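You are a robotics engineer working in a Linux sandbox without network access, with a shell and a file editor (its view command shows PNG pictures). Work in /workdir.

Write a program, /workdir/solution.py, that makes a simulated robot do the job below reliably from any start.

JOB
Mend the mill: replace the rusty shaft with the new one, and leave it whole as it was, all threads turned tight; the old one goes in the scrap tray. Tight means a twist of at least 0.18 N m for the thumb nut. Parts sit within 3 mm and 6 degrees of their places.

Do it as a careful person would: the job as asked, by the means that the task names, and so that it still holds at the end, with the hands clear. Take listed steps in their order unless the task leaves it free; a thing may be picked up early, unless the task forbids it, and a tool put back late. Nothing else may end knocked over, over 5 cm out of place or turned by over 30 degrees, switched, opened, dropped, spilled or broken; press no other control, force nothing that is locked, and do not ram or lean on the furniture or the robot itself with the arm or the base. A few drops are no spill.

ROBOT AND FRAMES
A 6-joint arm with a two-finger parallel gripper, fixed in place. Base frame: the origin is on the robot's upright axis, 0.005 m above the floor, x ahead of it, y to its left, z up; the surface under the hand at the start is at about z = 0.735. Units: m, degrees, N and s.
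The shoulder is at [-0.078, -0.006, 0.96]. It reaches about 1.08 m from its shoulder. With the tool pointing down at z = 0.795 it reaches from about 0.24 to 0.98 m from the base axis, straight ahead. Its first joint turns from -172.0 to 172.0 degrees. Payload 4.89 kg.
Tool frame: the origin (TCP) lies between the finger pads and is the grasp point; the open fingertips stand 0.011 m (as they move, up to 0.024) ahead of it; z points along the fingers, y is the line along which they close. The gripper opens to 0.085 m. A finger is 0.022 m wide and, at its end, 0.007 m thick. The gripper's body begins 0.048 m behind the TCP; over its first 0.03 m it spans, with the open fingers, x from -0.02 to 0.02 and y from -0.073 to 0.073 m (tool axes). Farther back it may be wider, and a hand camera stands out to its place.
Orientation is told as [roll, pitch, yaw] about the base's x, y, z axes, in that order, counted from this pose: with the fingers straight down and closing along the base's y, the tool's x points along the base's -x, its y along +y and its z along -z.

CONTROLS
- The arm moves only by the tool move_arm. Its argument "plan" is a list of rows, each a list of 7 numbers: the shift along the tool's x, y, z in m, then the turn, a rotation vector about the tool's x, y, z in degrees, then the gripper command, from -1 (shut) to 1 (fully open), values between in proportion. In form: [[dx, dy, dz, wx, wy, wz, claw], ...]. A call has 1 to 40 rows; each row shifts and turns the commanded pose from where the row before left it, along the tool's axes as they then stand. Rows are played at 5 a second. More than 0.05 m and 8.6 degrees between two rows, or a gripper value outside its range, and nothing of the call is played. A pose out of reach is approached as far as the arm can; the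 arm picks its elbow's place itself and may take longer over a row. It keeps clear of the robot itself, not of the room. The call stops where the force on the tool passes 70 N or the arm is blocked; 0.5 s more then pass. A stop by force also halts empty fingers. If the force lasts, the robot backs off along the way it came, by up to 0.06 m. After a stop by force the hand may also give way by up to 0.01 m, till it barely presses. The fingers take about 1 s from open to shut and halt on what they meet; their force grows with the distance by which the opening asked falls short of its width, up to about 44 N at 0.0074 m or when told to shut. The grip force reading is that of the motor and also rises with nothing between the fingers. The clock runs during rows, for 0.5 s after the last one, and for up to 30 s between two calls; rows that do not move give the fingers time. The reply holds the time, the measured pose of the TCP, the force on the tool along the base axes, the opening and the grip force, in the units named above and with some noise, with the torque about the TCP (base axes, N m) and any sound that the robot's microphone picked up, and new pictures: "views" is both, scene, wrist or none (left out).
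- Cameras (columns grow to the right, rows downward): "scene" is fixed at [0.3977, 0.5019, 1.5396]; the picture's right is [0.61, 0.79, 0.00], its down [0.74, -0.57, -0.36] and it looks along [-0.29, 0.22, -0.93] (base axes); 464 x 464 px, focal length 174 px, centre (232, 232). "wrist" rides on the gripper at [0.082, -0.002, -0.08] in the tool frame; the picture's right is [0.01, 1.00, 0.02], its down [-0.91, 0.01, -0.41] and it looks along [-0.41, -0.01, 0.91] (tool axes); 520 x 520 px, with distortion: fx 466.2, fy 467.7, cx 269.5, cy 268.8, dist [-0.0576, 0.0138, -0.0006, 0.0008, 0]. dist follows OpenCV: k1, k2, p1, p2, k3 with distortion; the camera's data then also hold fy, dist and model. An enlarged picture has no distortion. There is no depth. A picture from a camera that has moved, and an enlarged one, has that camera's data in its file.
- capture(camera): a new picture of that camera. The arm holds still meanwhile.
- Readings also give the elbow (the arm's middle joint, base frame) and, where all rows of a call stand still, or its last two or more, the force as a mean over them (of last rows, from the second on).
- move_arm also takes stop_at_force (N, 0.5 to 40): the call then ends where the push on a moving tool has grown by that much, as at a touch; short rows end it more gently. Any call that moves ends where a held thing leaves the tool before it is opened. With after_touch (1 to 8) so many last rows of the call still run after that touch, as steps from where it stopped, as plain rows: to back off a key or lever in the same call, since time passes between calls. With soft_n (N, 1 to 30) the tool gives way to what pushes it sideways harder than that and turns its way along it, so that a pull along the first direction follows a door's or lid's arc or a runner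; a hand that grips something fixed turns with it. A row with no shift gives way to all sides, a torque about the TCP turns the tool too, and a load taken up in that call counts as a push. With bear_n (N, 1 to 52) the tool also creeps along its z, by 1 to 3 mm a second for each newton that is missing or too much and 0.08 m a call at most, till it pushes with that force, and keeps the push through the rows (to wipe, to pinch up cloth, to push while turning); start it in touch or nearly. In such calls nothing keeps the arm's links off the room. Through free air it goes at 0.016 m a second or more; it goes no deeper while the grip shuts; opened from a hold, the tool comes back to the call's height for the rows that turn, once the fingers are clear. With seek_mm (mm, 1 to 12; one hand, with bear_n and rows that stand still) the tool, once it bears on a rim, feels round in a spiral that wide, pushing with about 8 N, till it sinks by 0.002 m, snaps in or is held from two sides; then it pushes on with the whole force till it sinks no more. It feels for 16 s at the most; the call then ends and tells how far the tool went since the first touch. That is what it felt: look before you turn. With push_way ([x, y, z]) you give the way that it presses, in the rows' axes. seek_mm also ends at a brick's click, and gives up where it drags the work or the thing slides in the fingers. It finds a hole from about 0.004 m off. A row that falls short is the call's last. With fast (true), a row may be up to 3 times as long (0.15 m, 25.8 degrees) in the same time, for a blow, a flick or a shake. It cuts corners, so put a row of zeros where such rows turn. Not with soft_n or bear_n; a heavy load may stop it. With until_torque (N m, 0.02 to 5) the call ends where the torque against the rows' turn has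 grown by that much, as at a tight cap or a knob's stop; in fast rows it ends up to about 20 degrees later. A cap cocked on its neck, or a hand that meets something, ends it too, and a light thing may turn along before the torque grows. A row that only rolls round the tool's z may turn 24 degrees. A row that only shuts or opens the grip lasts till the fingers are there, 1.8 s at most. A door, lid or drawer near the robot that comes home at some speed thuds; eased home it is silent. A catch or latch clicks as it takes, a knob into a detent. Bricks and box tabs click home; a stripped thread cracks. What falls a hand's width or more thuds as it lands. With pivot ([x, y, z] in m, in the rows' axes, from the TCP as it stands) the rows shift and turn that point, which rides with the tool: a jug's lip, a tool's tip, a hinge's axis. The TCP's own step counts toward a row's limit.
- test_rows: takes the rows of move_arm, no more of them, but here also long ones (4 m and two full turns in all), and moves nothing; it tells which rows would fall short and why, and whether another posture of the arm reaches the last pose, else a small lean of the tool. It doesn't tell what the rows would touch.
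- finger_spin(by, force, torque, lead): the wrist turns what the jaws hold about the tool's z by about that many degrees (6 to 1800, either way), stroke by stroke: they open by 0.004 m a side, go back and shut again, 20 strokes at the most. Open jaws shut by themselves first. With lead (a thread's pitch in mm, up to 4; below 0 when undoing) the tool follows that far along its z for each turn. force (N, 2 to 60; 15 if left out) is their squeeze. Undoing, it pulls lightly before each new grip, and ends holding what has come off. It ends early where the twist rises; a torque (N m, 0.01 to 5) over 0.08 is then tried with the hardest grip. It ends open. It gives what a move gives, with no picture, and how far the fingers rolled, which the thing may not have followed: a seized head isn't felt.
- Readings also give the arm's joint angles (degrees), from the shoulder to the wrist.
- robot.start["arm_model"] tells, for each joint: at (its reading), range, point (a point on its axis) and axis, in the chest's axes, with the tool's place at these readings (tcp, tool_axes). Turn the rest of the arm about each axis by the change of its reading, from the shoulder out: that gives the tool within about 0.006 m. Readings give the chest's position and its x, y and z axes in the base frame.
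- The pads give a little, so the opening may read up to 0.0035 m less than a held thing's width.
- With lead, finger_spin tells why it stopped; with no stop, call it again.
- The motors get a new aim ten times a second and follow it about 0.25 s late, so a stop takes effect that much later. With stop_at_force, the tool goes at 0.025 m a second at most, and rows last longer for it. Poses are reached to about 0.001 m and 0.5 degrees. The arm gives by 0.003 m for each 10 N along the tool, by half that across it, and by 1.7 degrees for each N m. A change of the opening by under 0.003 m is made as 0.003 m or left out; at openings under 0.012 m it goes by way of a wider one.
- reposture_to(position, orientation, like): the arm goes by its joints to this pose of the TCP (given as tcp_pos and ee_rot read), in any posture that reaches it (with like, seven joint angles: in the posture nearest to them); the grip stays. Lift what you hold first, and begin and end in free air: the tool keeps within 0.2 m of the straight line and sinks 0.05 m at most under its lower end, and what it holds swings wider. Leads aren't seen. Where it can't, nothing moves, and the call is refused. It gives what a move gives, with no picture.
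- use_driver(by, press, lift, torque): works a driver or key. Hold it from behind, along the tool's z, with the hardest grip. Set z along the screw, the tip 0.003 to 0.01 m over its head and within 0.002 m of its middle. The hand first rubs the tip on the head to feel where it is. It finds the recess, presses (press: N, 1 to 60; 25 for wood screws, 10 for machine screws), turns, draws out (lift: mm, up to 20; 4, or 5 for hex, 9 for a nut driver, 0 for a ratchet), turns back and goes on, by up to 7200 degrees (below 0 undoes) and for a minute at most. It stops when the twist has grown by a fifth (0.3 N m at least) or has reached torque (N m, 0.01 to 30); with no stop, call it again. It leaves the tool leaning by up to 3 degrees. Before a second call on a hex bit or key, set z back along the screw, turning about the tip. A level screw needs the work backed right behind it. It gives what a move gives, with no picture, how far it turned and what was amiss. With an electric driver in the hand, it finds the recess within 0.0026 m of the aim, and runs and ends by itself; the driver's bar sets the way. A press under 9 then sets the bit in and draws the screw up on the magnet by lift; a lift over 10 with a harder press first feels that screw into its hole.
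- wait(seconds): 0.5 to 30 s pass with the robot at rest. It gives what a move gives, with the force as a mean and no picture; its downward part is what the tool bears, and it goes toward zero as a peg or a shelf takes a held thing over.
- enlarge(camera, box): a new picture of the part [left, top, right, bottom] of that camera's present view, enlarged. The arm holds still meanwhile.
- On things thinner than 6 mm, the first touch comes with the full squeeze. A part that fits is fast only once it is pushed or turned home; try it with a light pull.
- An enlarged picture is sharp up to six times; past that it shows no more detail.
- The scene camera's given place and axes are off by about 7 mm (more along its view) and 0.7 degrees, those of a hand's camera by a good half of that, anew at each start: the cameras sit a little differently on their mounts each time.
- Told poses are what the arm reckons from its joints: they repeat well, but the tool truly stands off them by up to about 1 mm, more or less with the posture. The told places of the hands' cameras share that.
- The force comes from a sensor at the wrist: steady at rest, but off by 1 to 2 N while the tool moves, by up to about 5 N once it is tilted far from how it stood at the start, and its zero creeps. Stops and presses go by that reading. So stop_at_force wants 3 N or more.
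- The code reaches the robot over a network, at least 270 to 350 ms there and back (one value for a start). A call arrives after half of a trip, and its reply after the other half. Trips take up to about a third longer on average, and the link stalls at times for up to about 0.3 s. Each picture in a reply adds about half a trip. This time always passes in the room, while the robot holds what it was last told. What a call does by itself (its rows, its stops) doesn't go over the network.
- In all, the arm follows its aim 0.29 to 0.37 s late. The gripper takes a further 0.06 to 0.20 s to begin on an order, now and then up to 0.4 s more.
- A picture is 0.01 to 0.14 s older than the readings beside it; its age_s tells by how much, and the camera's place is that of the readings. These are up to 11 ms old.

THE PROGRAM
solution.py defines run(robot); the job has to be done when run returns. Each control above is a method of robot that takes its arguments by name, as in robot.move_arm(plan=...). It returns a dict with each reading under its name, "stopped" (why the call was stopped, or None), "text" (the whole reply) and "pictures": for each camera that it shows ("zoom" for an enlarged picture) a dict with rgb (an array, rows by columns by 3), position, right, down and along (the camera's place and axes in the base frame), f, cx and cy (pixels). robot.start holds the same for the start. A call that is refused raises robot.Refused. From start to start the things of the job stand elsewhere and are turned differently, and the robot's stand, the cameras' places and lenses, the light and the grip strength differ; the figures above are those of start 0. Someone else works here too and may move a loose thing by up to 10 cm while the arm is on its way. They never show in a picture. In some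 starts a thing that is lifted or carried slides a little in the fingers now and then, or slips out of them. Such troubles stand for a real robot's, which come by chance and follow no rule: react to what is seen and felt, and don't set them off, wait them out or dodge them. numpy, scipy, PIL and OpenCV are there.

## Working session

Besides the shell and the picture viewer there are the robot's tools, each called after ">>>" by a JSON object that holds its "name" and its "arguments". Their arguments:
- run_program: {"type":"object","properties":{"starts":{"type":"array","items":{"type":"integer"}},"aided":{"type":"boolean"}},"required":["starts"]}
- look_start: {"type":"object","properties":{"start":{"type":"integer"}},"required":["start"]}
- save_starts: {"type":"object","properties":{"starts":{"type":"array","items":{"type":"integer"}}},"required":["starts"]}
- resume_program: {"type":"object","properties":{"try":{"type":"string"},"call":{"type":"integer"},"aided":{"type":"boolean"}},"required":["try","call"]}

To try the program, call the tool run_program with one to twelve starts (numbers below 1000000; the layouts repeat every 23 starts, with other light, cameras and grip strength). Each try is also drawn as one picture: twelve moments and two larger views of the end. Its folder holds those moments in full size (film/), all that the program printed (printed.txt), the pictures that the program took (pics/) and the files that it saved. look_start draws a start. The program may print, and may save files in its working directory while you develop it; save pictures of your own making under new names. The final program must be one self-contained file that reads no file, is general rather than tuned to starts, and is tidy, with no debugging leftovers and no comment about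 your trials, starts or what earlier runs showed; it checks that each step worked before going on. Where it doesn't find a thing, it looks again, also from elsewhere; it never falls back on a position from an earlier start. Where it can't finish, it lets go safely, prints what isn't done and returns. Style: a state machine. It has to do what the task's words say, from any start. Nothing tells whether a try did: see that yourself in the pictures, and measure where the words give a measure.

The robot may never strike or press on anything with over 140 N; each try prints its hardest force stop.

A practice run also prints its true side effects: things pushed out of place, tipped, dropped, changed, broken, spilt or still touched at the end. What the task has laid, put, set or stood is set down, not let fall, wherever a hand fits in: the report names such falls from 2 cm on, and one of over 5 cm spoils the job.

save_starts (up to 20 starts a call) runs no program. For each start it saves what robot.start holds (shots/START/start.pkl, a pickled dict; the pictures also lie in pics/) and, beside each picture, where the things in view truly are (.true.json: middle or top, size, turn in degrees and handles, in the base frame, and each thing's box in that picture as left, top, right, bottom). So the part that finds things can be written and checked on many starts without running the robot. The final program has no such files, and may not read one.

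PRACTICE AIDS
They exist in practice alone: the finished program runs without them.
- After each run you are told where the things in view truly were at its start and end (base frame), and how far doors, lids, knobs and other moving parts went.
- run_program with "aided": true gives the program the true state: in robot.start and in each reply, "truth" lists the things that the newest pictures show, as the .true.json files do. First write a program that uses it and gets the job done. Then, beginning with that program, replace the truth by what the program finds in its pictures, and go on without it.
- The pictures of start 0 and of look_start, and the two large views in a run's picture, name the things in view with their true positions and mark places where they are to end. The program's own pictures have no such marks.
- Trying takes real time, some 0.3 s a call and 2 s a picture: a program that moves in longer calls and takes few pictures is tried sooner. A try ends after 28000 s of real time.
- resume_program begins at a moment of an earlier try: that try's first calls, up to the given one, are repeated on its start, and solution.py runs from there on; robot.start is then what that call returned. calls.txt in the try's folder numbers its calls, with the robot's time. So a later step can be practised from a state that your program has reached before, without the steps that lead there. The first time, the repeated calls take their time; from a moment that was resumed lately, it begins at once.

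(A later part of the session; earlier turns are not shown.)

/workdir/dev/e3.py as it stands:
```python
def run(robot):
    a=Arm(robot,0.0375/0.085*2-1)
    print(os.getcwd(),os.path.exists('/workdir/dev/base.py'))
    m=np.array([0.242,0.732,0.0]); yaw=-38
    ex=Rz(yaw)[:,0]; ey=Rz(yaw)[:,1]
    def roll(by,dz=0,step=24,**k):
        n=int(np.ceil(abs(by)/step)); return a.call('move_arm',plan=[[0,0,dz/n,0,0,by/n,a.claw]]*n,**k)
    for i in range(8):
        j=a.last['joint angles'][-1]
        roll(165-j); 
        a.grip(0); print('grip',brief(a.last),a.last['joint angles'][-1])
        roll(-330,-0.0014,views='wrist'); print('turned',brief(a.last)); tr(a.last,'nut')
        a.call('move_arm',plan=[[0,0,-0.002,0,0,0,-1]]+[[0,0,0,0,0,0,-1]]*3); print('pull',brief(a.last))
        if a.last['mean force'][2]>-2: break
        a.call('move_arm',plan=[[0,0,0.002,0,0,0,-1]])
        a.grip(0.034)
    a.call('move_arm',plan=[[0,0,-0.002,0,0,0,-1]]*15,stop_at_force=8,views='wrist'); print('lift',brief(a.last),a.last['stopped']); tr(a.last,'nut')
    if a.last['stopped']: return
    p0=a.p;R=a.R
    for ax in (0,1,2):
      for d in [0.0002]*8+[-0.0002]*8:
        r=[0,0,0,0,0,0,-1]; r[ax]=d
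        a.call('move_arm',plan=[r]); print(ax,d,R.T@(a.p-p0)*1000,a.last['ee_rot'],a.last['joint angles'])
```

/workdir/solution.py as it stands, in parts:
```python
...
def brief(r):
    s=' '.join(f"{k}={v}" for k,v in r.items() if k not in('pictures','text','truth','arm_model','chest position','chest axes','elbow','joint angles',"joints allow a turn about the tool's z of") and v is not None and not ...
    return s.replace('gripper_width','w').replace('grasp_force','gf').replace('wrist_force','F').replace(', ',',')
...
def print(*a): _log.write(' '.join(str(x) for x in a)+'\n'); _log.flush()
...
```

View /tmp/m.png

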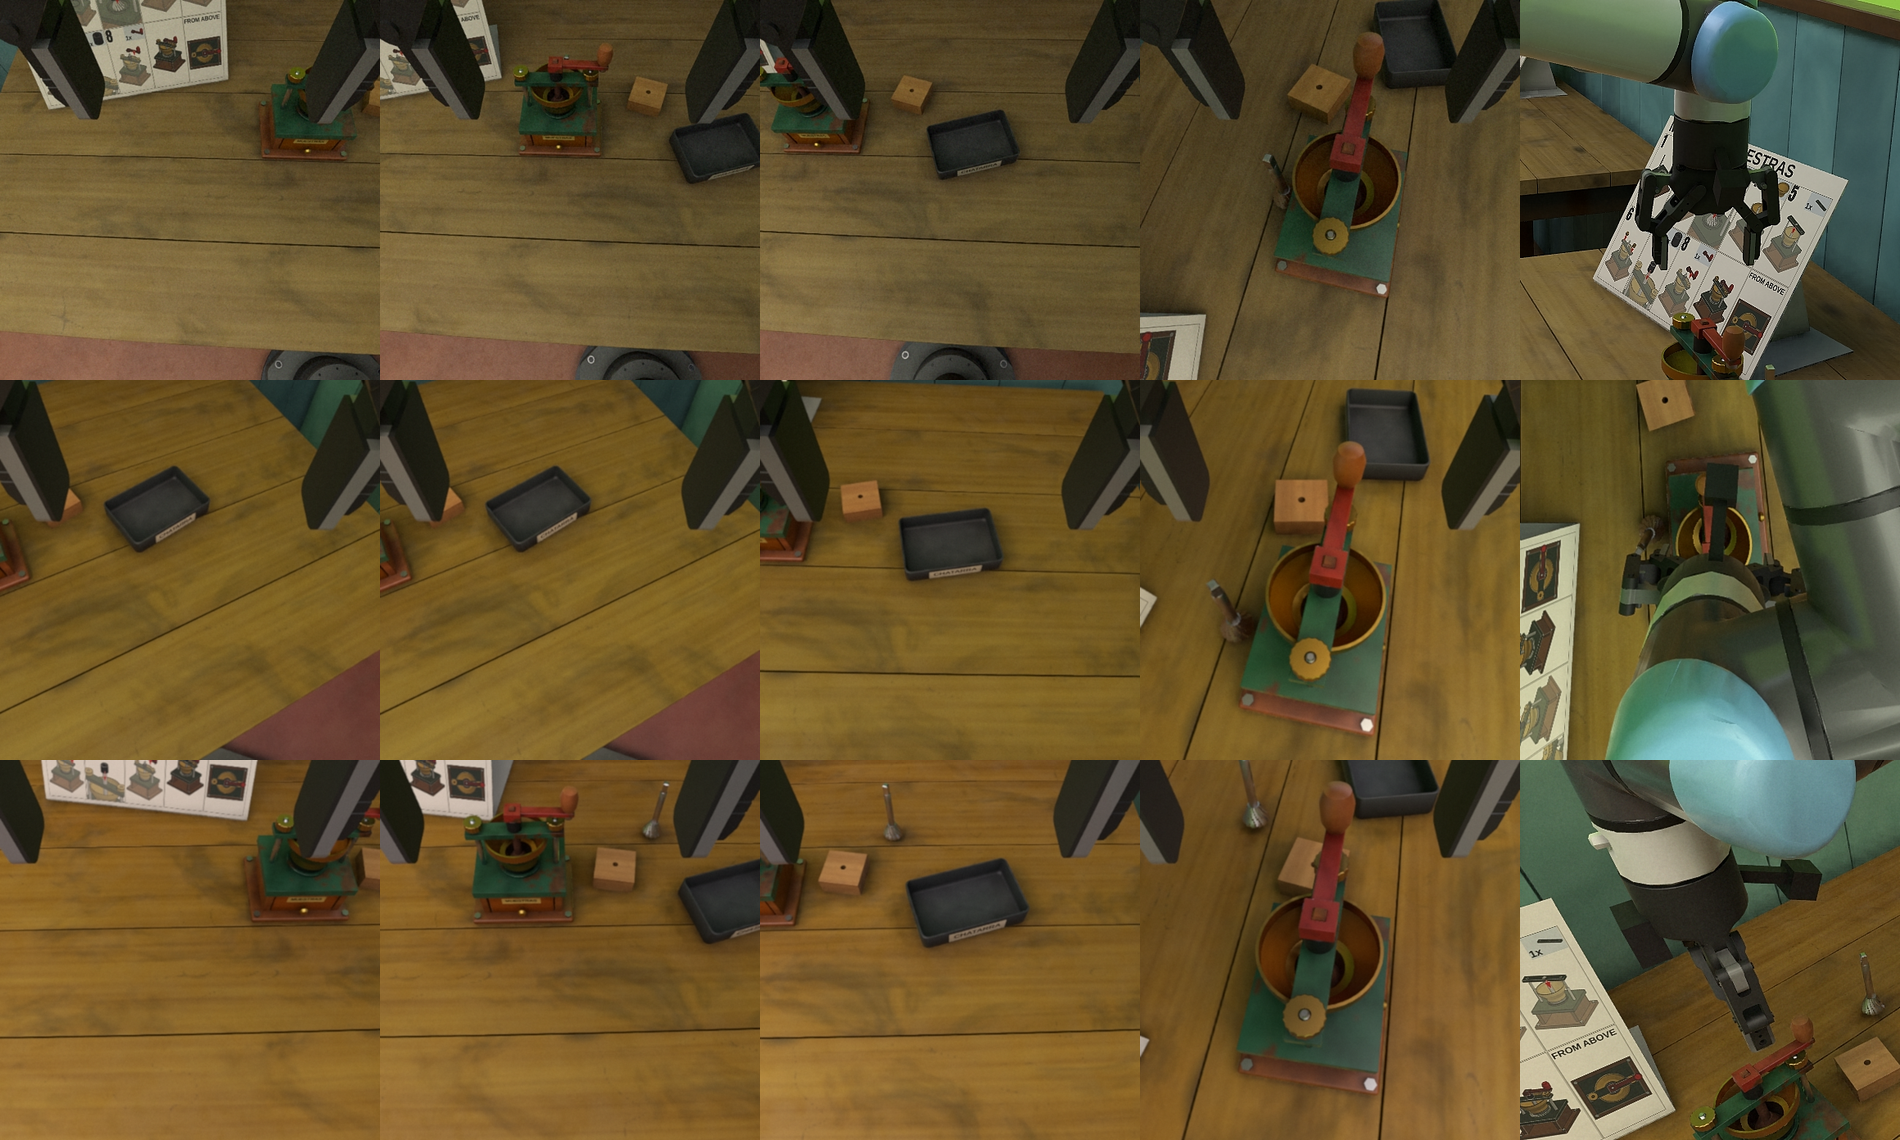

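```bash
mkdir -p /workdir/src && cd /workdir
cat > src/10_geometry.py <<'E'
"""Mend the mill: take it apart, change the shaft, and build it up again.

Things are found by fitting outline models to the wrist camera's pictures. Poses are 4 x 4
matrices in the base frame (metres); the models are drawn in millimetres and scaled to the mill
that is seen.
"""
import itertools

import cv2
import numpy as np
from scipy import ndimage
from scipy.spatial.transform import Rotation

MM = 0.001
UP = np.array([0.0, 0.0, 1.0])


# ---------------------------------------------------------------------------------- geometry

def shift(x=0.0, y=0.0, z=0.0):
    pose = np.eye(4)
    pose[:3, 3] = x, y, z
    return pose


def turn(x=0.0, y=0.0, z=0.0):
    """The pose turned by a rotation vector in degrees."""
    pose = np.eye(4)
    pose[:3, :3] = cv2.Rodrigues(np.radians([x, y, z], dtype=float))[0]
    return pose


def nudge(step):
    """The pose for a shift (m) followed by a rotation vector (degrees)."""
    return shift(*step[:3]) @ turn(*step[3:6])


def scaled(pose, factor):
    return pose @ np.diag([factor, factor, factor, 1.0])


def inv(pose):
    return np.linalg.inv(pose)


def apply(pose, points):
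    return np.asarray(points, float) @ pose[:3, :3].T + pose[:3, 3]


def at(pose, position):
    """The same orientation at another position."""
    pose = pose.copy()
    pose[:3, 3] = position
    return pose


def rotvec(pose):
    return Rotation.from_matrix(pose[:3, :3]).as_rotvec(degrees=True)


def wrap(angle, period=360.0):
    return (angle + period / 2) % period - period / 2


def heading(vector):
    return float(np.degrees(np.arctan2(vector[1], vector[0])))


def tilt(pose):
    return float(np.degrees(np.arccos(np.clip(pose[2, 2], -1, 1))))


def apart(a, b):
    """The level distance between two poses."""
    return float(np.hypot(*(a[:2, 3] - b[:2, 3])))


def down(yaw=0.0, lean=0.0):
    """The tool pointing down with its camera looking along yaw; lean swings the tips forward."""
    return turn(z=yaw) @ turn(y=180.0 - lean)


def tool_pose(reply):
    roll, pitch, yaw = reply["ee_rot"]
    return shift(*reply["tcp_pos"]) @ turn(z=yaw) @ turn(y=pitch) @ turn(x=roll) @ down()


def finger_reach(width):
    """How far the fingertips stand ahead of the TCP at an opening."""
    return np.sqrt(0.05715 ** 2 - (width / 2 - 0.0055) ** 2) - 0.03295


E
cat > src/20_solids.py <<'E'
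# ------------------------------------------------------------------------------------ solids

def line_samples(a, b):
    """Rows of (point, direction) along a straight edge."""
    a, b = np.array(a, float), np.array(b, float)
    length = np.linalg.norm(b - a)
    share = np.linspace(0.15, 0.85, 4) if length < 12 else np.linspace(0.08, 0.92, 4 + int(length / 7.3))
    return np.c_[a + share[:, None] * (b - a), np.tile((b - a) / length, (len(share), 1))]


def circle_samples(radius, z, x=0.0):
    angle = np.linspace(0, 2 * np.pi, 16 + 4 * int(radius / 3.3), endpoint=False)
    c, s = np.cos(angle), np.sin(angle)
    return np.c_[x + radius * c, radius * s, z + 0 * c, -s, c, 0 * c]


def rectangle_samples(hx, hy, z, x=0.0):
    corners = [(x - hx, -hy, z), (x + hx, -hy, z), (x + hx, hy, z), (x - hx, hy, z)]
    return np.vstack([line_samples(corners[i - 1], corners[i]) for i in range(4)])


class Box:
    """A block with half sides hx and hy between two heights, centred at x."""

    def __init__(self, hx, hy, z0, z1, x=0.0, y=0.0, outline=True):
        self.low, self.high = np.array([x - hx, y - hy, z0]), np.array([x + hx, y + hy, z1])
        self.sharp = np.zeros((0, 6))
        if outline:
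            uprights = [line_samples((x + i * hx, j * hy, z0), (x + i * hx, j * hy, z1))
                        for i in (-1, 1) for j in (-1, 1)]
            self.sharp = np.vstack([rectangle_samples(hx, hy, z, x) for z in (z0, z1)] + uprights)
            self.sharp[:, 1] += y

    def edges(self, eye):
        return self.sharp

    def span(self, points, eye, margin):
        """Where the rays from the points to the eye enter and leave the bounds, as shares."""
        ray = eye - points
        ray[ray == 0] = 1e-9
        a, b = (self.low - margin - points) / ray, (self.high + margin - points) / ray
        return np.minimum(a, b).max(axis=1).clip(0), np.maximum(a, b).min(axis=1).clip(None, 1)

    def hides(self, points, eye):
        enter, leave = self.span(points, eye, -0.15)
        return enter < leave

    def distance(self, points):
        return np.linalg.norm(np.maximum(self.low - points, points - self.high).clip(0), axis=1)


class Lathe(Box):
    """A turned part on an upright axis at x, given by its section's (radius, height) corners."""
    CELL = 0.25

    def __init__(self, section, rims=(), x=0.0):
        self.section, self.axis = np.array(section, float), np.array([x, 0.0, 0.0])
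        self.radius = self.section[:, 0].max()
        z0, z1 = self.section[:, 1].min(), self.section[:, 1].max()
        super().__init__(self.radius, self.radius, z0, z1, x, outline=False)
        self.sharp = np.vstack([self.sharp] + [circle_samples(*section[i], x) for i in rims])
        cells = np.zeros((int((z1 - z0) / self.CELL) + 6, int(self.radius / self.CELL) + 4), np.uint8)
        corners = (self.section - [0, z0]) / self.CELL + [0, 2]
        cv2.fillPoly(cells, [np.round(corners).astype(np.int32)], 1)
        self.cells = cv2.erode(cells, np.ones((3, 3), np.uint8)).astype(bool)

    def edges(self, eye):
        """The sharp rims and the outer faces' silhouettes as seen from the eye."""
        eye = eye - self.axis
        samples = [self.sharp]
        for (r0, z0), (r1, z1) in zip(self.section, self.section[1:]):
            if z1 - z0 < 3:
                continue
            cosine = (r0 + (r1 - r0) * (eye[2] - z0) / (z1 - z0)) / (np.hypot(*eye[:2]) + 1e-9)
            if abs(cosine) < 0.95:
                for side in (-1, 1):
                    angle = np.arctan2(eye[1], eye[0]) + side * np.arccos(cosine)
                    out = np.array([np.cos(angle), np.sin(angle), 0.0])
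                    samples.append(line_samples(self.axis + r0 * out + z0 * UP,
                                                self.axis + r1 * out + z1 * UP))
        return np.vstack(samples)

    def hides(self, points, eye):
        enter, leave = self.span(points, eye, 0.0)
        hidden = enter < leave
        if hidden.any():
            start = points[hidden]
            share = np.linspace(enter[hidden], leave[hidden], 8 + int(self.radius))[..., None]
            probe = start + share * (eye - start) - self.axis
            column = np.round(np.hypot(probe[..., 0], probe[..., 1]) / self.CELL).astype(int)
            row = np.round((probe[..., 2] - self.low[2]) / self.CELL).astype(int) + 2
            hidden[hidden] = self.cells[row, column.clip(0, self.cells.shape[1] - 1)].any(axis=0)
        return hidden

    def distance(self, points):
        across = np.hypot(points[:, 0] - self.axis[0], points[:, 1]) - self.radius
        along = np.maximum(self.low[2] - points[:, 2], points[:, 2] - self.high[2])
        return np.hypot(across.clip(0), along.clip(0))


class Shape:
    """Solids and further marked edges (holes, chamfers) in one frame."""

    def __init__(self, *solids, marks=()):
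        self.solids, self.marks = solids, list(marks)
        self.low = np.min([solid.low for solid in solids], axis=0)
        self.high = np.max([solid.high for solid in solids], axis=0)
        self.middle = (self.low + self.high) / 2

    def edges(self, eye):
        return np.vstack([solid.edges(eye) for solid in self.solids] + self.marks)

    def hides(self, points, eye):
        return np.any([solid.hides(points, eye) for solid in self.solids], axis=0)

    def distance(self, points):
        return np.min([solid.distance(points) for solid in self.solids], axis=0)


E
cat > src/40_fitting.py <<'E'
# ----------------------------------------------------------------------------------- fitting

class View:
    """A picture from the wrist camera with the pose and opening of the hand that took it.

    mount is the small correction, in the tool frame, of the camera's told place.
    """

    def __init__(self, picture, tool, width, mount):
        self.rgb, self.tool, self.width = picture["rgb"], tool, width
        told = np.eye(4)
        told[:3] = np.array([picture[key] for key in ("right", "down", "along", "position")]).T
        self.told = inv(tool) @ told
        self.focal = np.array([picture["f"], picture.get("fy", picture["f"])])
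        self.centre = np.array([picture["cx"], picture["cy"]]) - 0.5
        self.lens = picture.get("dist", np.zeros(5))
        self.size = np.array(self.rgb.shape[1::-1])
        self.tone = np.log(cv2.GaussianBlur(self.rgb.astype(np.float32), (0, 0), 0.7) + 20)
        self.remount(mount)

    def remount(self, mount):
        self.camera = self.tool @ mount @ self.told
        self.inward = inv(self.camera)
        self.eye = self.camera[:3, 3]

    def project(self, points):
        local = apply(self.inward, points)
        x, y = np.moveaxis((local[..., :2] / local[..., 2:].clip(1e-3)).clip(-1.5, 1.5), -1, 0)
        k1, k2, p1, p2, k3 = self.lens
        r2 = x * x + y * y
        swell = 1 + r2 * (k1 + r2 * (k2 + r2 * k3))
        bent = np.stack([x * swell + 2 * p1 * x * y + p2 * (r2 + 2 * x * x),
                         y * swell + 2 * p2 * x * y + p1 * (r2 + 2 * y * y)], axis=-1)
        return bent * self.focal + self.centre

    def hand(self):
        """The two fingers as (shape, pose) bodies."""
        finger = shift(0, self.width / 2, finger_reach(self.width))
        return [(FINGER, scaled(self.tool @ turn(z=side) @ finger, MM)) for side in (0, 180)]

    def sees(self, points, bodies):
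        """Which points lie in the picture, hidden by neither the bodies nor the hand."""
        pixels = self.project(points)
        seen = np.all((pixels > 3) & (pixels < self.size - 4), axis=1)
        for shape, pose in self.hand() + list(bodies):
            inward = inv(pose)
            seen[seen] = ~shape.hides(apply(inward, points[seen]), apply(inward, self.eye))
        return seen

    def outline(self, shape, pose, bodies):
        """A body's visible edge samples: model points, pixels and the pixels' normals."""
        samples = shape.edges(apply(inv(pose), self.eye))
        samples = samples[self.sees(apply(pose, samples[:, :3]), bodies)]
        pixels = self.project(apply(pose, samples[:, :3]))
        along = self.project(apply(pose, samples[:, :3] + 0.1 * samples[:, 3:])) - pixels
        along /= np.linalg.norm(along, axis=1, keepdims=True) + 1e-12
        return samples[:, :3], pixels, along[:, ::-1] * [1, -1]

    def steps(self, pixels, normals, reach):
        """The colour steps across each edge sample: their offsets (px) and strengths (0 to 1)."""
        offsets = np.arange(-reach - 1.5, reach + 1.6, 0.5)
        across = pixels[:, None] + offsets[:, None] * normals[:, None]
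        along = normals[:, None, ::-1] * [1, -1]
        profile = np.mean([sample(self.tone, across + k * along) for k in (-1.5, 0, 1.5)], axis=0)
        slope = np.linalg.norm(profile[:, 4:] - profile[:, :-4], axis=2) / 2
        before, middle, after = slope[:, :-2], slope[:, 1:-1], slope[:, 2:]
        peak = (middle > before) & (middle >= after)
        fine = 0.25 * (before - after) / np.minimum(before - 2 * middle + after, -1e-9)
        return offsets[3:-3] + fine * peak, peak * middle ** 2 / (middle ** 2 + 0.03 ** 2)


def sample(image, pixels):
    pixels = pixels.astype(np.float32)
    return cv2.remap(image, pixels[..., 0], pixels[..., 1], cv2.INTER_LINEAR,
                     borderMode=cv2.BORDER_REPLICATE)


def fit(views, model, spread, others=(), blur=(4.0, 2.5, 1.5, 1.0, 1.0)):
    """Fits a model's edges to the views, from coarse to fine.

    model(x, view) gives the (shape, pose) bodies for the parameters x, which are expected within
    spread of zero. Returns x and the share of the visible edges that the pictures bear out.
    """
    spread = np.asarray(spread, float)
    free = np.flatnonzero(spread)
    x, support = np.zeros(len(spread)), 0.0
    for width in blur:
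        slopes, offsets, strengths = [], [], []
        for view in views:
            bodies = model(x, view)
            outlines = [view.outline(shape, pose, bodies + list(others)) for shape, pose in bodies]
            pixels, normals = (np.vstack([outline[k] for outline in outlines]) for k in (1, 2))
            if not len(pixels):
                continue
            slope = []
            for i in free:
                moved = model(x + 0.01 * spread[i] * np.eye(len(x))[i], view)
                points = np.vstack([apply(body[1], line[0]) for body, line in zip(moved, outlines)])
                slope.append(((view.project(points) - pixels) * normals).sum(axis=1) / 0.01)
            offset, strength = view.steps(pixels, normals, np.ceil(2.5 * width))
            slopes.append(np.array(slope).T)
            offsets.append(offset)
            strengths.append(strength)
        if sum(map(len, slopes)) < 12:
            return x, 0.0
        step, support = settle(np.vstack(slopes), np.vstack(offsets), np.vstack(strengths),
                               x[free] / spread[free], width)
        x[free] += step * spread[free]
    return x, support


def settle(slope, offset, strength, strain, width):
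    """The parameter step that best lays edge samples on nearby colour steps, and its support."""
    step = np.zeros(len(strain))
    for _ in range(8):
        near = strength * np.exp(-0.5 * ((offset - (slope @ step)[:, None]) / width) ** 2)
        total = near.sum(axis=1) + 1e-9
        target = (near * offset).sum(axis=1) / total
        weighted = slope.T * (total / (total + 0.3) / width ** 2)
        step = np.linalg.solve(weighted @ slope + np.eye(len(step)), weighted @ target - strain)
    return step, float(near.max(axis=1).mean())


E
cat > dev/dims.py <<'E'
D=dict(bhx=84.,bhy=66.,bz=11.,phx=69.,phy=58.,pz0=61.,seat_o=31.,seat_i=27.3,seat_c=28.5,seat_z=79.,seat_z1=77.,hole=4.3,post=4.4,post_z=133.,stud=2.6,stud_z=161.,px=55.5,
 pin=3.4,cone_r=18.3,cone_z=14.,cone_r1=8.5,cone_z1=35.,stem=5.75,stem_z=102.5,sq=4.1,sq_z=116.6,sq_top=2.9,top=118.,
 ring=26.2,ring_h=23.2,ring_i=21.,
 sk=30.,sk_z=12.,band_z=38.,hr=44.8,hh=47.,hi=41.6,hiz=38.,ledge_o=27.,ledge_i=21.,ledge_z=12.,
 bar_x=68.,bar_y=11.6,bar_h=8.9,bar_c=6.6,bar_e=3.6,
 boss=5.5,nut_z=4.7,nut_r=12.2,nut_h=13.6,nut_i=3.6,
 col=10.6,col_h=19.5,col_i=7.,
 hub=11.5,hub_h=14.5,kh=4.6,arm_y=6.85,arm_x=83.,arm_z0=4.,arm_z1=11.,kx=73.,kr=10.5,kr0=7.,kr1=7.,kz=44.,kzm=29.)
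def shapes(d):
    g=type('d',(),d)
    post=lambda x: Lathe([(0,74),(g.post,74),(g.post,g.post_z),(g.stud,g.post_z+1),(g.stud,g.stud_z-.8),(g.stud-.6,g.stud_z),(0,g.stud_z)],[5],x)
    return dict(
    frame=Shape(Box(g.bhx,g.bhy,0,g.bz,outline=False),Box(62,52,11,g.pz0,outline=False),Box(g.phx,g.phy,g.pz0,74),
        Lathe([(g.seat_o,74),(g.seat_o,g.seat_z),(g.seat_c,g.seat_z),(g.seat_i,g.seat_z1),(g.seat_i,74)],[1,2,3]),post(-g.px),post(g.px),marks=[circle_samples(g.hole,74),rectangle_samples(g.bhx,g.bhy,g.bz)]),
    shaft=Shape(Lathe([(0,0),(g.pin,0),(g.pin,12),(0,12)],[1]),Lathe([(0,12),(g.cone_r,12),(g.cone_r,g.cone_z),(g.cone_r1,g.cone_z1),(0,g.cone_z1)],[1,3]),Lathe([(0,35),(g.stem,35),(g.stem,g.stem_z),(0,g.stem_z)],[2]),Box(g.sq,g.sq,g.stem_z,g.sq_z),marks=[rectangle_samples(g.sq_top,g.sq_top,g.top)]),
    ring=Shape(Lathe([(20,0),(g.ring,0),(g.ring,g.ring_h),(g.ring_i,g.ring_h),(15,9)],[1,2,3])),
    hopper=Shape(Lathe([(27.3,0),(g.sk,0),(g.sk,g.sk_z),(g.hr,g.band_z),(g.hr,g.hh),(g.hi,g.hh),(g.hi,g.hiz),(g.ledge_o,g.ledge_z),(g.ledge_i,g.ledge_z),(g.ledge_i,8),(27.3,8)],[1,2,3,4,5,6,7,8])),
    bar=Shape(Box(g.bar_x,g.bar_y,0,g.bar_h),marks=[circle_samples(g.bar_c,g.bar_h),circle_samples(g.bar_e,g.bar_h,-g.px),circle_samples(g.bar_e,g.bar_h,g.px)]),
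    nut=Shape(Lathe([(3,0),(g.boss,0),(g.boss,g.nut_z),(g.nut_r,g.nut_z),(g.nut_r,g.nut_h),(g.nut_i,g.nut_h)],[1,3,4,5])),
    collar=Shape(Lathe([(g.col_i,0),(g.col,0),(g.col,g.col_h),(g.col_i,g.col_h)],[1,2,3])),
    crank=Shape(Box(g.hub,g.hub,0,g.hub_h),Box((g.arm_x-10)/2,g.arm_y,g.arm_z0,g.arm_z1,(g.arm_x+10)/2),Lathe([(0,11),(g.kr0,11),(g.kr,g.kzm-5),(g.kr,g.kzm+5),(g.kr1,g.kz),(0,g.kz)],[4],g.kx),marks=[rectangle_samples(g.kh,g.kh,g.hub_h)]))
FINGER=Shape(Box(11.5,4.2,-38,.5,y=3.7,outline=False),Box(11.5,5,-38,-6,y=11,outline=False),Box(15,16,-58,-30,y=20,outline=False),Box(20,25,-90,-50,y=15,outline=False))
E
cat > dev/lib.py <<'E'
import json,pickle,glob,sys
from PIL import Image
for f in ('src/10_geometry.py','src/20_solids.py','dev/dims.py','src/40_fitting.py'): exec(open('/workdir/'+f).read())
np.set_printoptions(precision=3,suppress=True,linewidth=200)
def overlay(view,bodies,others=(),k=2,crop=None):
    im=cv2.resize(view.rgb,None,fx=k,fy=k,interpolation=cv2.INTER_CUBIC)
    im=(255*(im/255.)**.75).astype(np.uint8); allp=[]
    for sh,po in bodies:
        _,px,n=view.outline(sh,po,list(bodies)+list(others)); allp.append(px)
        for p in px: cv2.circle(im,tuple(int(round(v)) for v in ((p+.5)*k-.5)*8),9,(0,255,255),-1,cv2.LINE_AA,3)
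    if crop and sum(map(len,allp)):
        p=np.vstack(allp)*k; c=(p.min(0)+p.max(0))/2; h=min(im.shape[0]/2,(p.max(0)-p.min(0)).max()/2+crop); c=c.clip(h,im.shape[0]-h)
        im=im[int(c[1]-h):int(c[1]+h),int(c[0]-h):int(c[0]+h)]
    return np.ascontiguousarray(im[::-1,::-1])
def sheet(ims,cols,sz,out='/tmp/m.png',labels=None):
    W=Image.new('RGB',(cols*sz,-(-len(ims)//cols)*sz))
    for i,m in enumerate(ims):
        m=np.array(Image.fromarray(m).resize((sz,sz*m.shape[0]//m.shape[1]),Image.LANCZOS).convert('RGB'))
        if labels: cv2.putText(m,str(labels[i]),(3,14),0,.5,(255,255,0),1,cv2.LINE_AA)
        W.paste(Image.fromarray(m),(i%cols*sz,i//cols*sz))
    W.save(out)
E
cat > dev/measure.py <<'E'
exec(open('/workdir/dev/lib.py').read())
S=[r for r in pickle.load(open('runs/012_start0/shots.pkl','rb')) if 'wrist' in r['pictures']]
X=np.mean([View(r['pictures']['wrist'],tool_pose(r),.085,np.eye(4)).told for r in S],0)
def load(run,n,w,kind='wrist'):
    f=f'runs/{run:03d}_start0/pics/{n:03d}_{kind}'; p=json.load(open(f+'.json')); p['rgb']=np.array(Image.open(f+'.png').convert('RGB'))
    C=np.eye(4); C[:3]=np.array([p[k] for k in ('right','down','along','position')]).T
    return View(p,C@inv(X),w,np.eye(4))
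M=shift(.242,.732,.735)@turn(z=-38)
def W(x,y,z,yaw=-38): return shift(x,y,z)@turn(z=yaw)
I=dict(frame=('frame',M),shaft=('shaft',M@shift(z=.062)),shaft2=('shaft',M@shift(z=.062)),ring=('ring',M@shift(z=.074)),ring2=('ring',M@shift(z=.074)),hopper=('hopper',M@shift(z=.0893)),bar=('bar',M@shift(z=.1363)),
  nutA=('nut',M@shift(-.0555,0,.1455)),nutB=('nut',M@shift(.0555,0,.1462)),collar=('collar',M@shift(z=.1452)),collar2=('collar',M@shift(z=.1452)),crank=('crank',M@shift(.0005,0,.165)@turn(y=2.7)),
  crankT=('crank',W(.251-.0366*.788,.535+.0366*.616,.735)),collarT=('collar',W(.173,.595,.735)),nutT=('nut',W(.098,.692,.735)),nutU=('nut',W(.143,.659,.735)),barT=('bar',W(.185,.497,.735)),hopT=('hopper',W(.058,.613,.735)),ringT=('ring',W(.058,.774,.735)),
  ringH=('ring',W(.241,.731,.9217)),hopH=('hopper',W(.241,.731,.9243)),barH=('bar',W(.242,.732,.9262)),nutH=('nut',W(.198,.766,.9187)),colH=('collar',W(.243,.732,.929)),crankH=('crank',M@shift(-.0003,0,.195)@turn(y=2.7)),
  new=('shaft',W(.465,.733,.735,-84)))
full='frame shaft ring hopper bar nutA nutB collar crank'
V=[(load(4,n,.085),full) for n in (2,6,10,14,17,21,25)]+[(View(r['pictures']['wrist'],tool_pose(r),.085,np.eye(4)),full) for r in S[6:10]]
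V+=[(load(4,41,.04),full),(load(4,43,.0137),'frame hopper bar nutA nutB crankH collar2 shaft2'),(load(4,52,.04),'crankT'),(load(4,50,.04),'crankT'),(load(4,56,.04),'frame shaft2 hopper bar nutA nutB collar2 crankT'),(load(4,61,.0213),'colH'),(load(4,68,.04),'collarT crankT'),
 (load(8,49,.0249),'nutH'),(load(8,55,.036),'nutT'),(load(8,76,.036),'nutT nutU'),(load(8,77,.036),'frame shaft2 ring hopper bar'),(load(8,83,.0232),'barH nutT nutU'),(load(8,88,.04),'barT'),(load(8,89,.04),'frame shaft2 ring hopper'),(load(8,91,.04),'frame shaft2 ring hopper'),
 (load(8,97,.0036),'hopH barT nutT nutU'),(load(8,102,.02),'hopT'),(load(8,103,.02),'frame shaft2 ring2'),(load(8,104,.02),'frame shaft2 ring2'),(load(8,110,.0524),'frame shaft2 ringH'),(load(8,114,.066),'ringT'),(load(8,115,.066),'frame shaft2'),(load(8,117,.066),'frame shaft2'),
 (load(9,131,.03),'frame'),(load(9,132,.03,'zoom'),'frame'),(load(9,133,.03),'new'),(load(9,134,.03,'zoom'),'new'),(load(9,136,.03),'new')]
names=list(I); keys=list(D)
def bodies(x,sh,who): return [(sh[I[n][0]],scaled(I[n][1]@nudge(x[6+6*names.index(n):][:6]),MM)) for n in who.split()]
spread=np.r_[[.004]*3,[.5]*3,np.concatenate([[.0006,.0006,.0003]+([.05,.05,.5] if n=='frame' or n[-1] in 'TU' or n=='new' else [.5,.5,.5]) for n in names]),[2.]*len(keys)]
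nd=6+6*len(names); x=np.zeros(len(spread))
def dims(x): return {k:D[k]+x[nd+i] for i,k in enumerate(keys)}
for it,width in enumerate((10,8,6,5,4,3,3,2,2,1.5,1.5,1,1,1)):
    sh=shapes(dims(x)); J=[];O=[];G=[]
    alt=[shapes(dims(x+1e-4*spread[i]*np.eye(len(x))[i])) for i in range(nd,len(x))] if it>2 else []
    for v,who in (V if it>2 else V[:11]):
        v.remount(nudge(x[:6])); B=bodies(x,sh,who)
        for n,(s_,po) in zip(who.split(),B):
            eye=apply(inv(po),v.eye); e=s_.edges(eye); vis=v.sees(apply(po,e[:,:3]),B)
            if not vis.any(): continue
            P,px,nr=v.outline(s_,po,B); j=np.zeros((len(P),len(x)))
            for i in range(6):
                v.remount(nudge((x+1e-3*spread[i]*np.eye(len(x))[i])[:6])); j[:,i]=((v.project(apply(po,P))-px)*nr).sum(1)/1e-3
            v.remount(nudge(x[:6]))
            for i in range(6+6*names.index(n),12+6*names.index(n)):
                p2=bodies(x+1e-3*spread[i]*np.eye(len(x))[i],sh,n)[0][1]; j[:,i]=((v.project(apply(p2,P))-px)*nr).sum(1)/1e-3
            for i,a in enumerate(alt):
                e2=a[I[n][0]].edges(eye)
                if e2.shape==e.shape and np.abs(e2-e).max()>0: j[:,nd+i]=((v.project(apply(po,e2[vis,:3]))-px)*nr).sum(1)/1e-4
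            o,g=v.steps(px,nr,np.ceil(2.5*width)); J.append(j);O.append(o);G.append(g)
    st,sup=settle(np.vstack(J),np.vstack(O),np.vstack(G),x/spread,width); x+=st*spread
    print(width,round(sup,3),x[:3]*1000,x[3:6])
print({k:round(float(v),2) for k,v in dims(x).items()})
for n in names:
    y=x[6+6*names.index(n):][:6]; print(n,np.round(y[:3]*1000,2),np.round(y[3:],1),end='; ')
sh=shapes(dims(x)); ims=[]
for k in (0,4,13,24,30,37):
    v,who=V[k]; v.remount(nudge(x[:6])); ims.append(overlay(v,bodies(x,sh,who),crop=20))
sheet(ims,3,640)
E
time python3 dev/measure.py
```

```text
10 0.933 [-0.719 -0.026  2.17 ] [ 0.077 -0.424  0.171]
8 0.924 [-1.645 -0.107  3.8  ] [ 0.101 -0.379  0.165]
6 0.91 [-2.212 -0.08   4.79 ] [ 0.129 -0.207  0.19 ]
5 0.914 [-3.316 -0.337  6.428] [0.006 0.089 0.191]
4 0.902 [-3.392 -0.414  6.891] [-0.036  0.151  0.183]
3 0.88 [-3.463 -0.397  7.269] [-0.04   0.198  0.176]
3 0.882 [-3.442 -0.412  7.354] [-0.045  0.193  0.169]
2 0.837 [-3.624 -0.406  7.547] [-0.058  0.263  0.177]
2 0.842 [-3.7   -0.386  7.625] [-0.049  0.277  0.184]
1.5 0.802 [-3.835 -0.415  7.775] [-0.055  0.302  0.186]
1.5 0.805 [-3.848 -0.419  7.775] [-0.055  0.303  0.188]
1 0.725 [-3.857 -0.404  7.806] [-0.041  0.314  0.183]
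1 0.726 [-3.868 -0.403  7.814] [-0.038  0.313  0.182]
1 0.727 [-3.862 -0.4    7.793] [-0.038  0.313  0.181]
{'bhx': 80.87, 'bhy': 69.47, 'bz': 13.32, 'phx': 69.86, 'phy': 56.3, 'pz0': 61.02, 'seat_o': 31.94, 'seat_i': 27.1, 'seat_c': 26.66, 'seat_z': 79.13, 'seat_z1': 75.09, 'hole': 4.2, 'post': 4.31, 'post_z': 133.0, 'stud': 2.73, 'stud_z': 161.96, 'px': 55.45, 'pin': 2.76, 'cone_r': 18.25, 'cone_z': 16.39, 'cone_r1': 5.91, 'cone_z1': 35.49, 'stem': 5.74, 'stem_z': 101.37, 'sq': 4.15, 'sq_z': 116.19, 'sq_top': 4.15, 'top': 116.19, 'ring': 25.9, 'ring_h': 23.27, 'ring_i': 20.15, 'sk': 29.89, 'sk_z': 11.94, 'band_z': 31.95, 'hr': 42.29, 'hh': 46.88, 'hi': 42.34, 'hiz': 36.47, 'ledge_o': 27.14, 'ledge_i': 19.83, 'ledge_z': 11.64, 'bar_x': 67.82, 'bar_y': 11.64, 'bar_h': 8.01, 'bar_c': 6.31, 'bar_e': 3.5, 'boss': 7.19, 'nut_z': 4.05, 'nut_r': 12.29, 'nut_h': 12.62, 'nut_i': 3.03, 'col': 10.35, 'col_h': 19.43, 'col_i': 6.85, 'hub': 10.68, 'hub_h': 12.18, 'kh': 4.2, 'arm_y': 6.72, 'arm_x': 80.01, 'arm_z0': 5.42, 'arm_z1': 10.76, 'kx': 72.93, 'kr': 11.13, 'kr0': 6.9, 'kr1': 8.77, 'kz': 41.92, 'kzm': 27.1}
frame [-0.1  -0.43 -0.87] [-0.   0.  -0.3]; shaft [-0.48 -0.14  0.21] [ 0.   0.9 -0.1]; shaft2 [-0.32 -0.36 -0.38] [0.  0.1 0.1]; ring [-0.15  0.19 -0.  ] [-0.  0.  0.]; ring2 [-0.14 -1.79 -0.31] [-0.6  0.1  0. ]; hopper [-0.09 -0.36 -0.51] [-0.2  0.1  0. ]; bar [ 0.28 -0.28 -0.08] [ 1.1 -0.  -0.3]; nutA [-0.1   0.26 -0.23] [ 1.2 -0.1  0. ]; nutB [-0.06 -0.53 -0.02] [ 0.9 -0.7 -0. ]; collar [ 0.37 -0.32 -0.1 ] [ 0.5  0.2 -0. ]; collar2 [-0.02 -0.25  0.19] [-0.2 -0.2  0. ]; crank [ 0.42 -0.36 -0.29] [ 0.2  0.  -0.2]; crankT [-0.08 -0.3  -0.19] [-0.   0.  -0.3]; collarT [-0.04 -0.28 -0.02] [ 0.  0. -0.]; nutT [ 0.53 -0.24  0.14] [ 0.  0. -0.]; nutU [ 0.3  -0.81  0.08] [0. 0. 0.];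 barT [ 0.36 -0.11  0.06] [ 0.  -0.  -0.1]; hopT [ 0.1  -0.91 -0.68] [ 0. -0. -0.]; ringT [ 0.47 -0.27 -0.37] [-0.  0.  0.]; ringH [ 0.62 -1.21 -0.12] [ 0.3 -0.5 -0. ]; hopH [-0.02 -0.79 -0.5 ] [-0.1  0.  -0. ]; barH [ 0.14 -0.2   0.4 ] [-0.   0.5 -0.2]; nutH [ 0.29 -0.09  0.07] [0.5 0.2 0. ]; colH [-0.37 -0.77 -0.13] [ 0.4  0.4 -0. ]; crankH [ 0.85 -0.17  0.18] [-0.2  0.1  0.2]; new [ 0.32  0.05 -0.41] [0.  0.  0.1]; 
real	0m31.348s
user	0m34.878s
sys	0m0.852s
```

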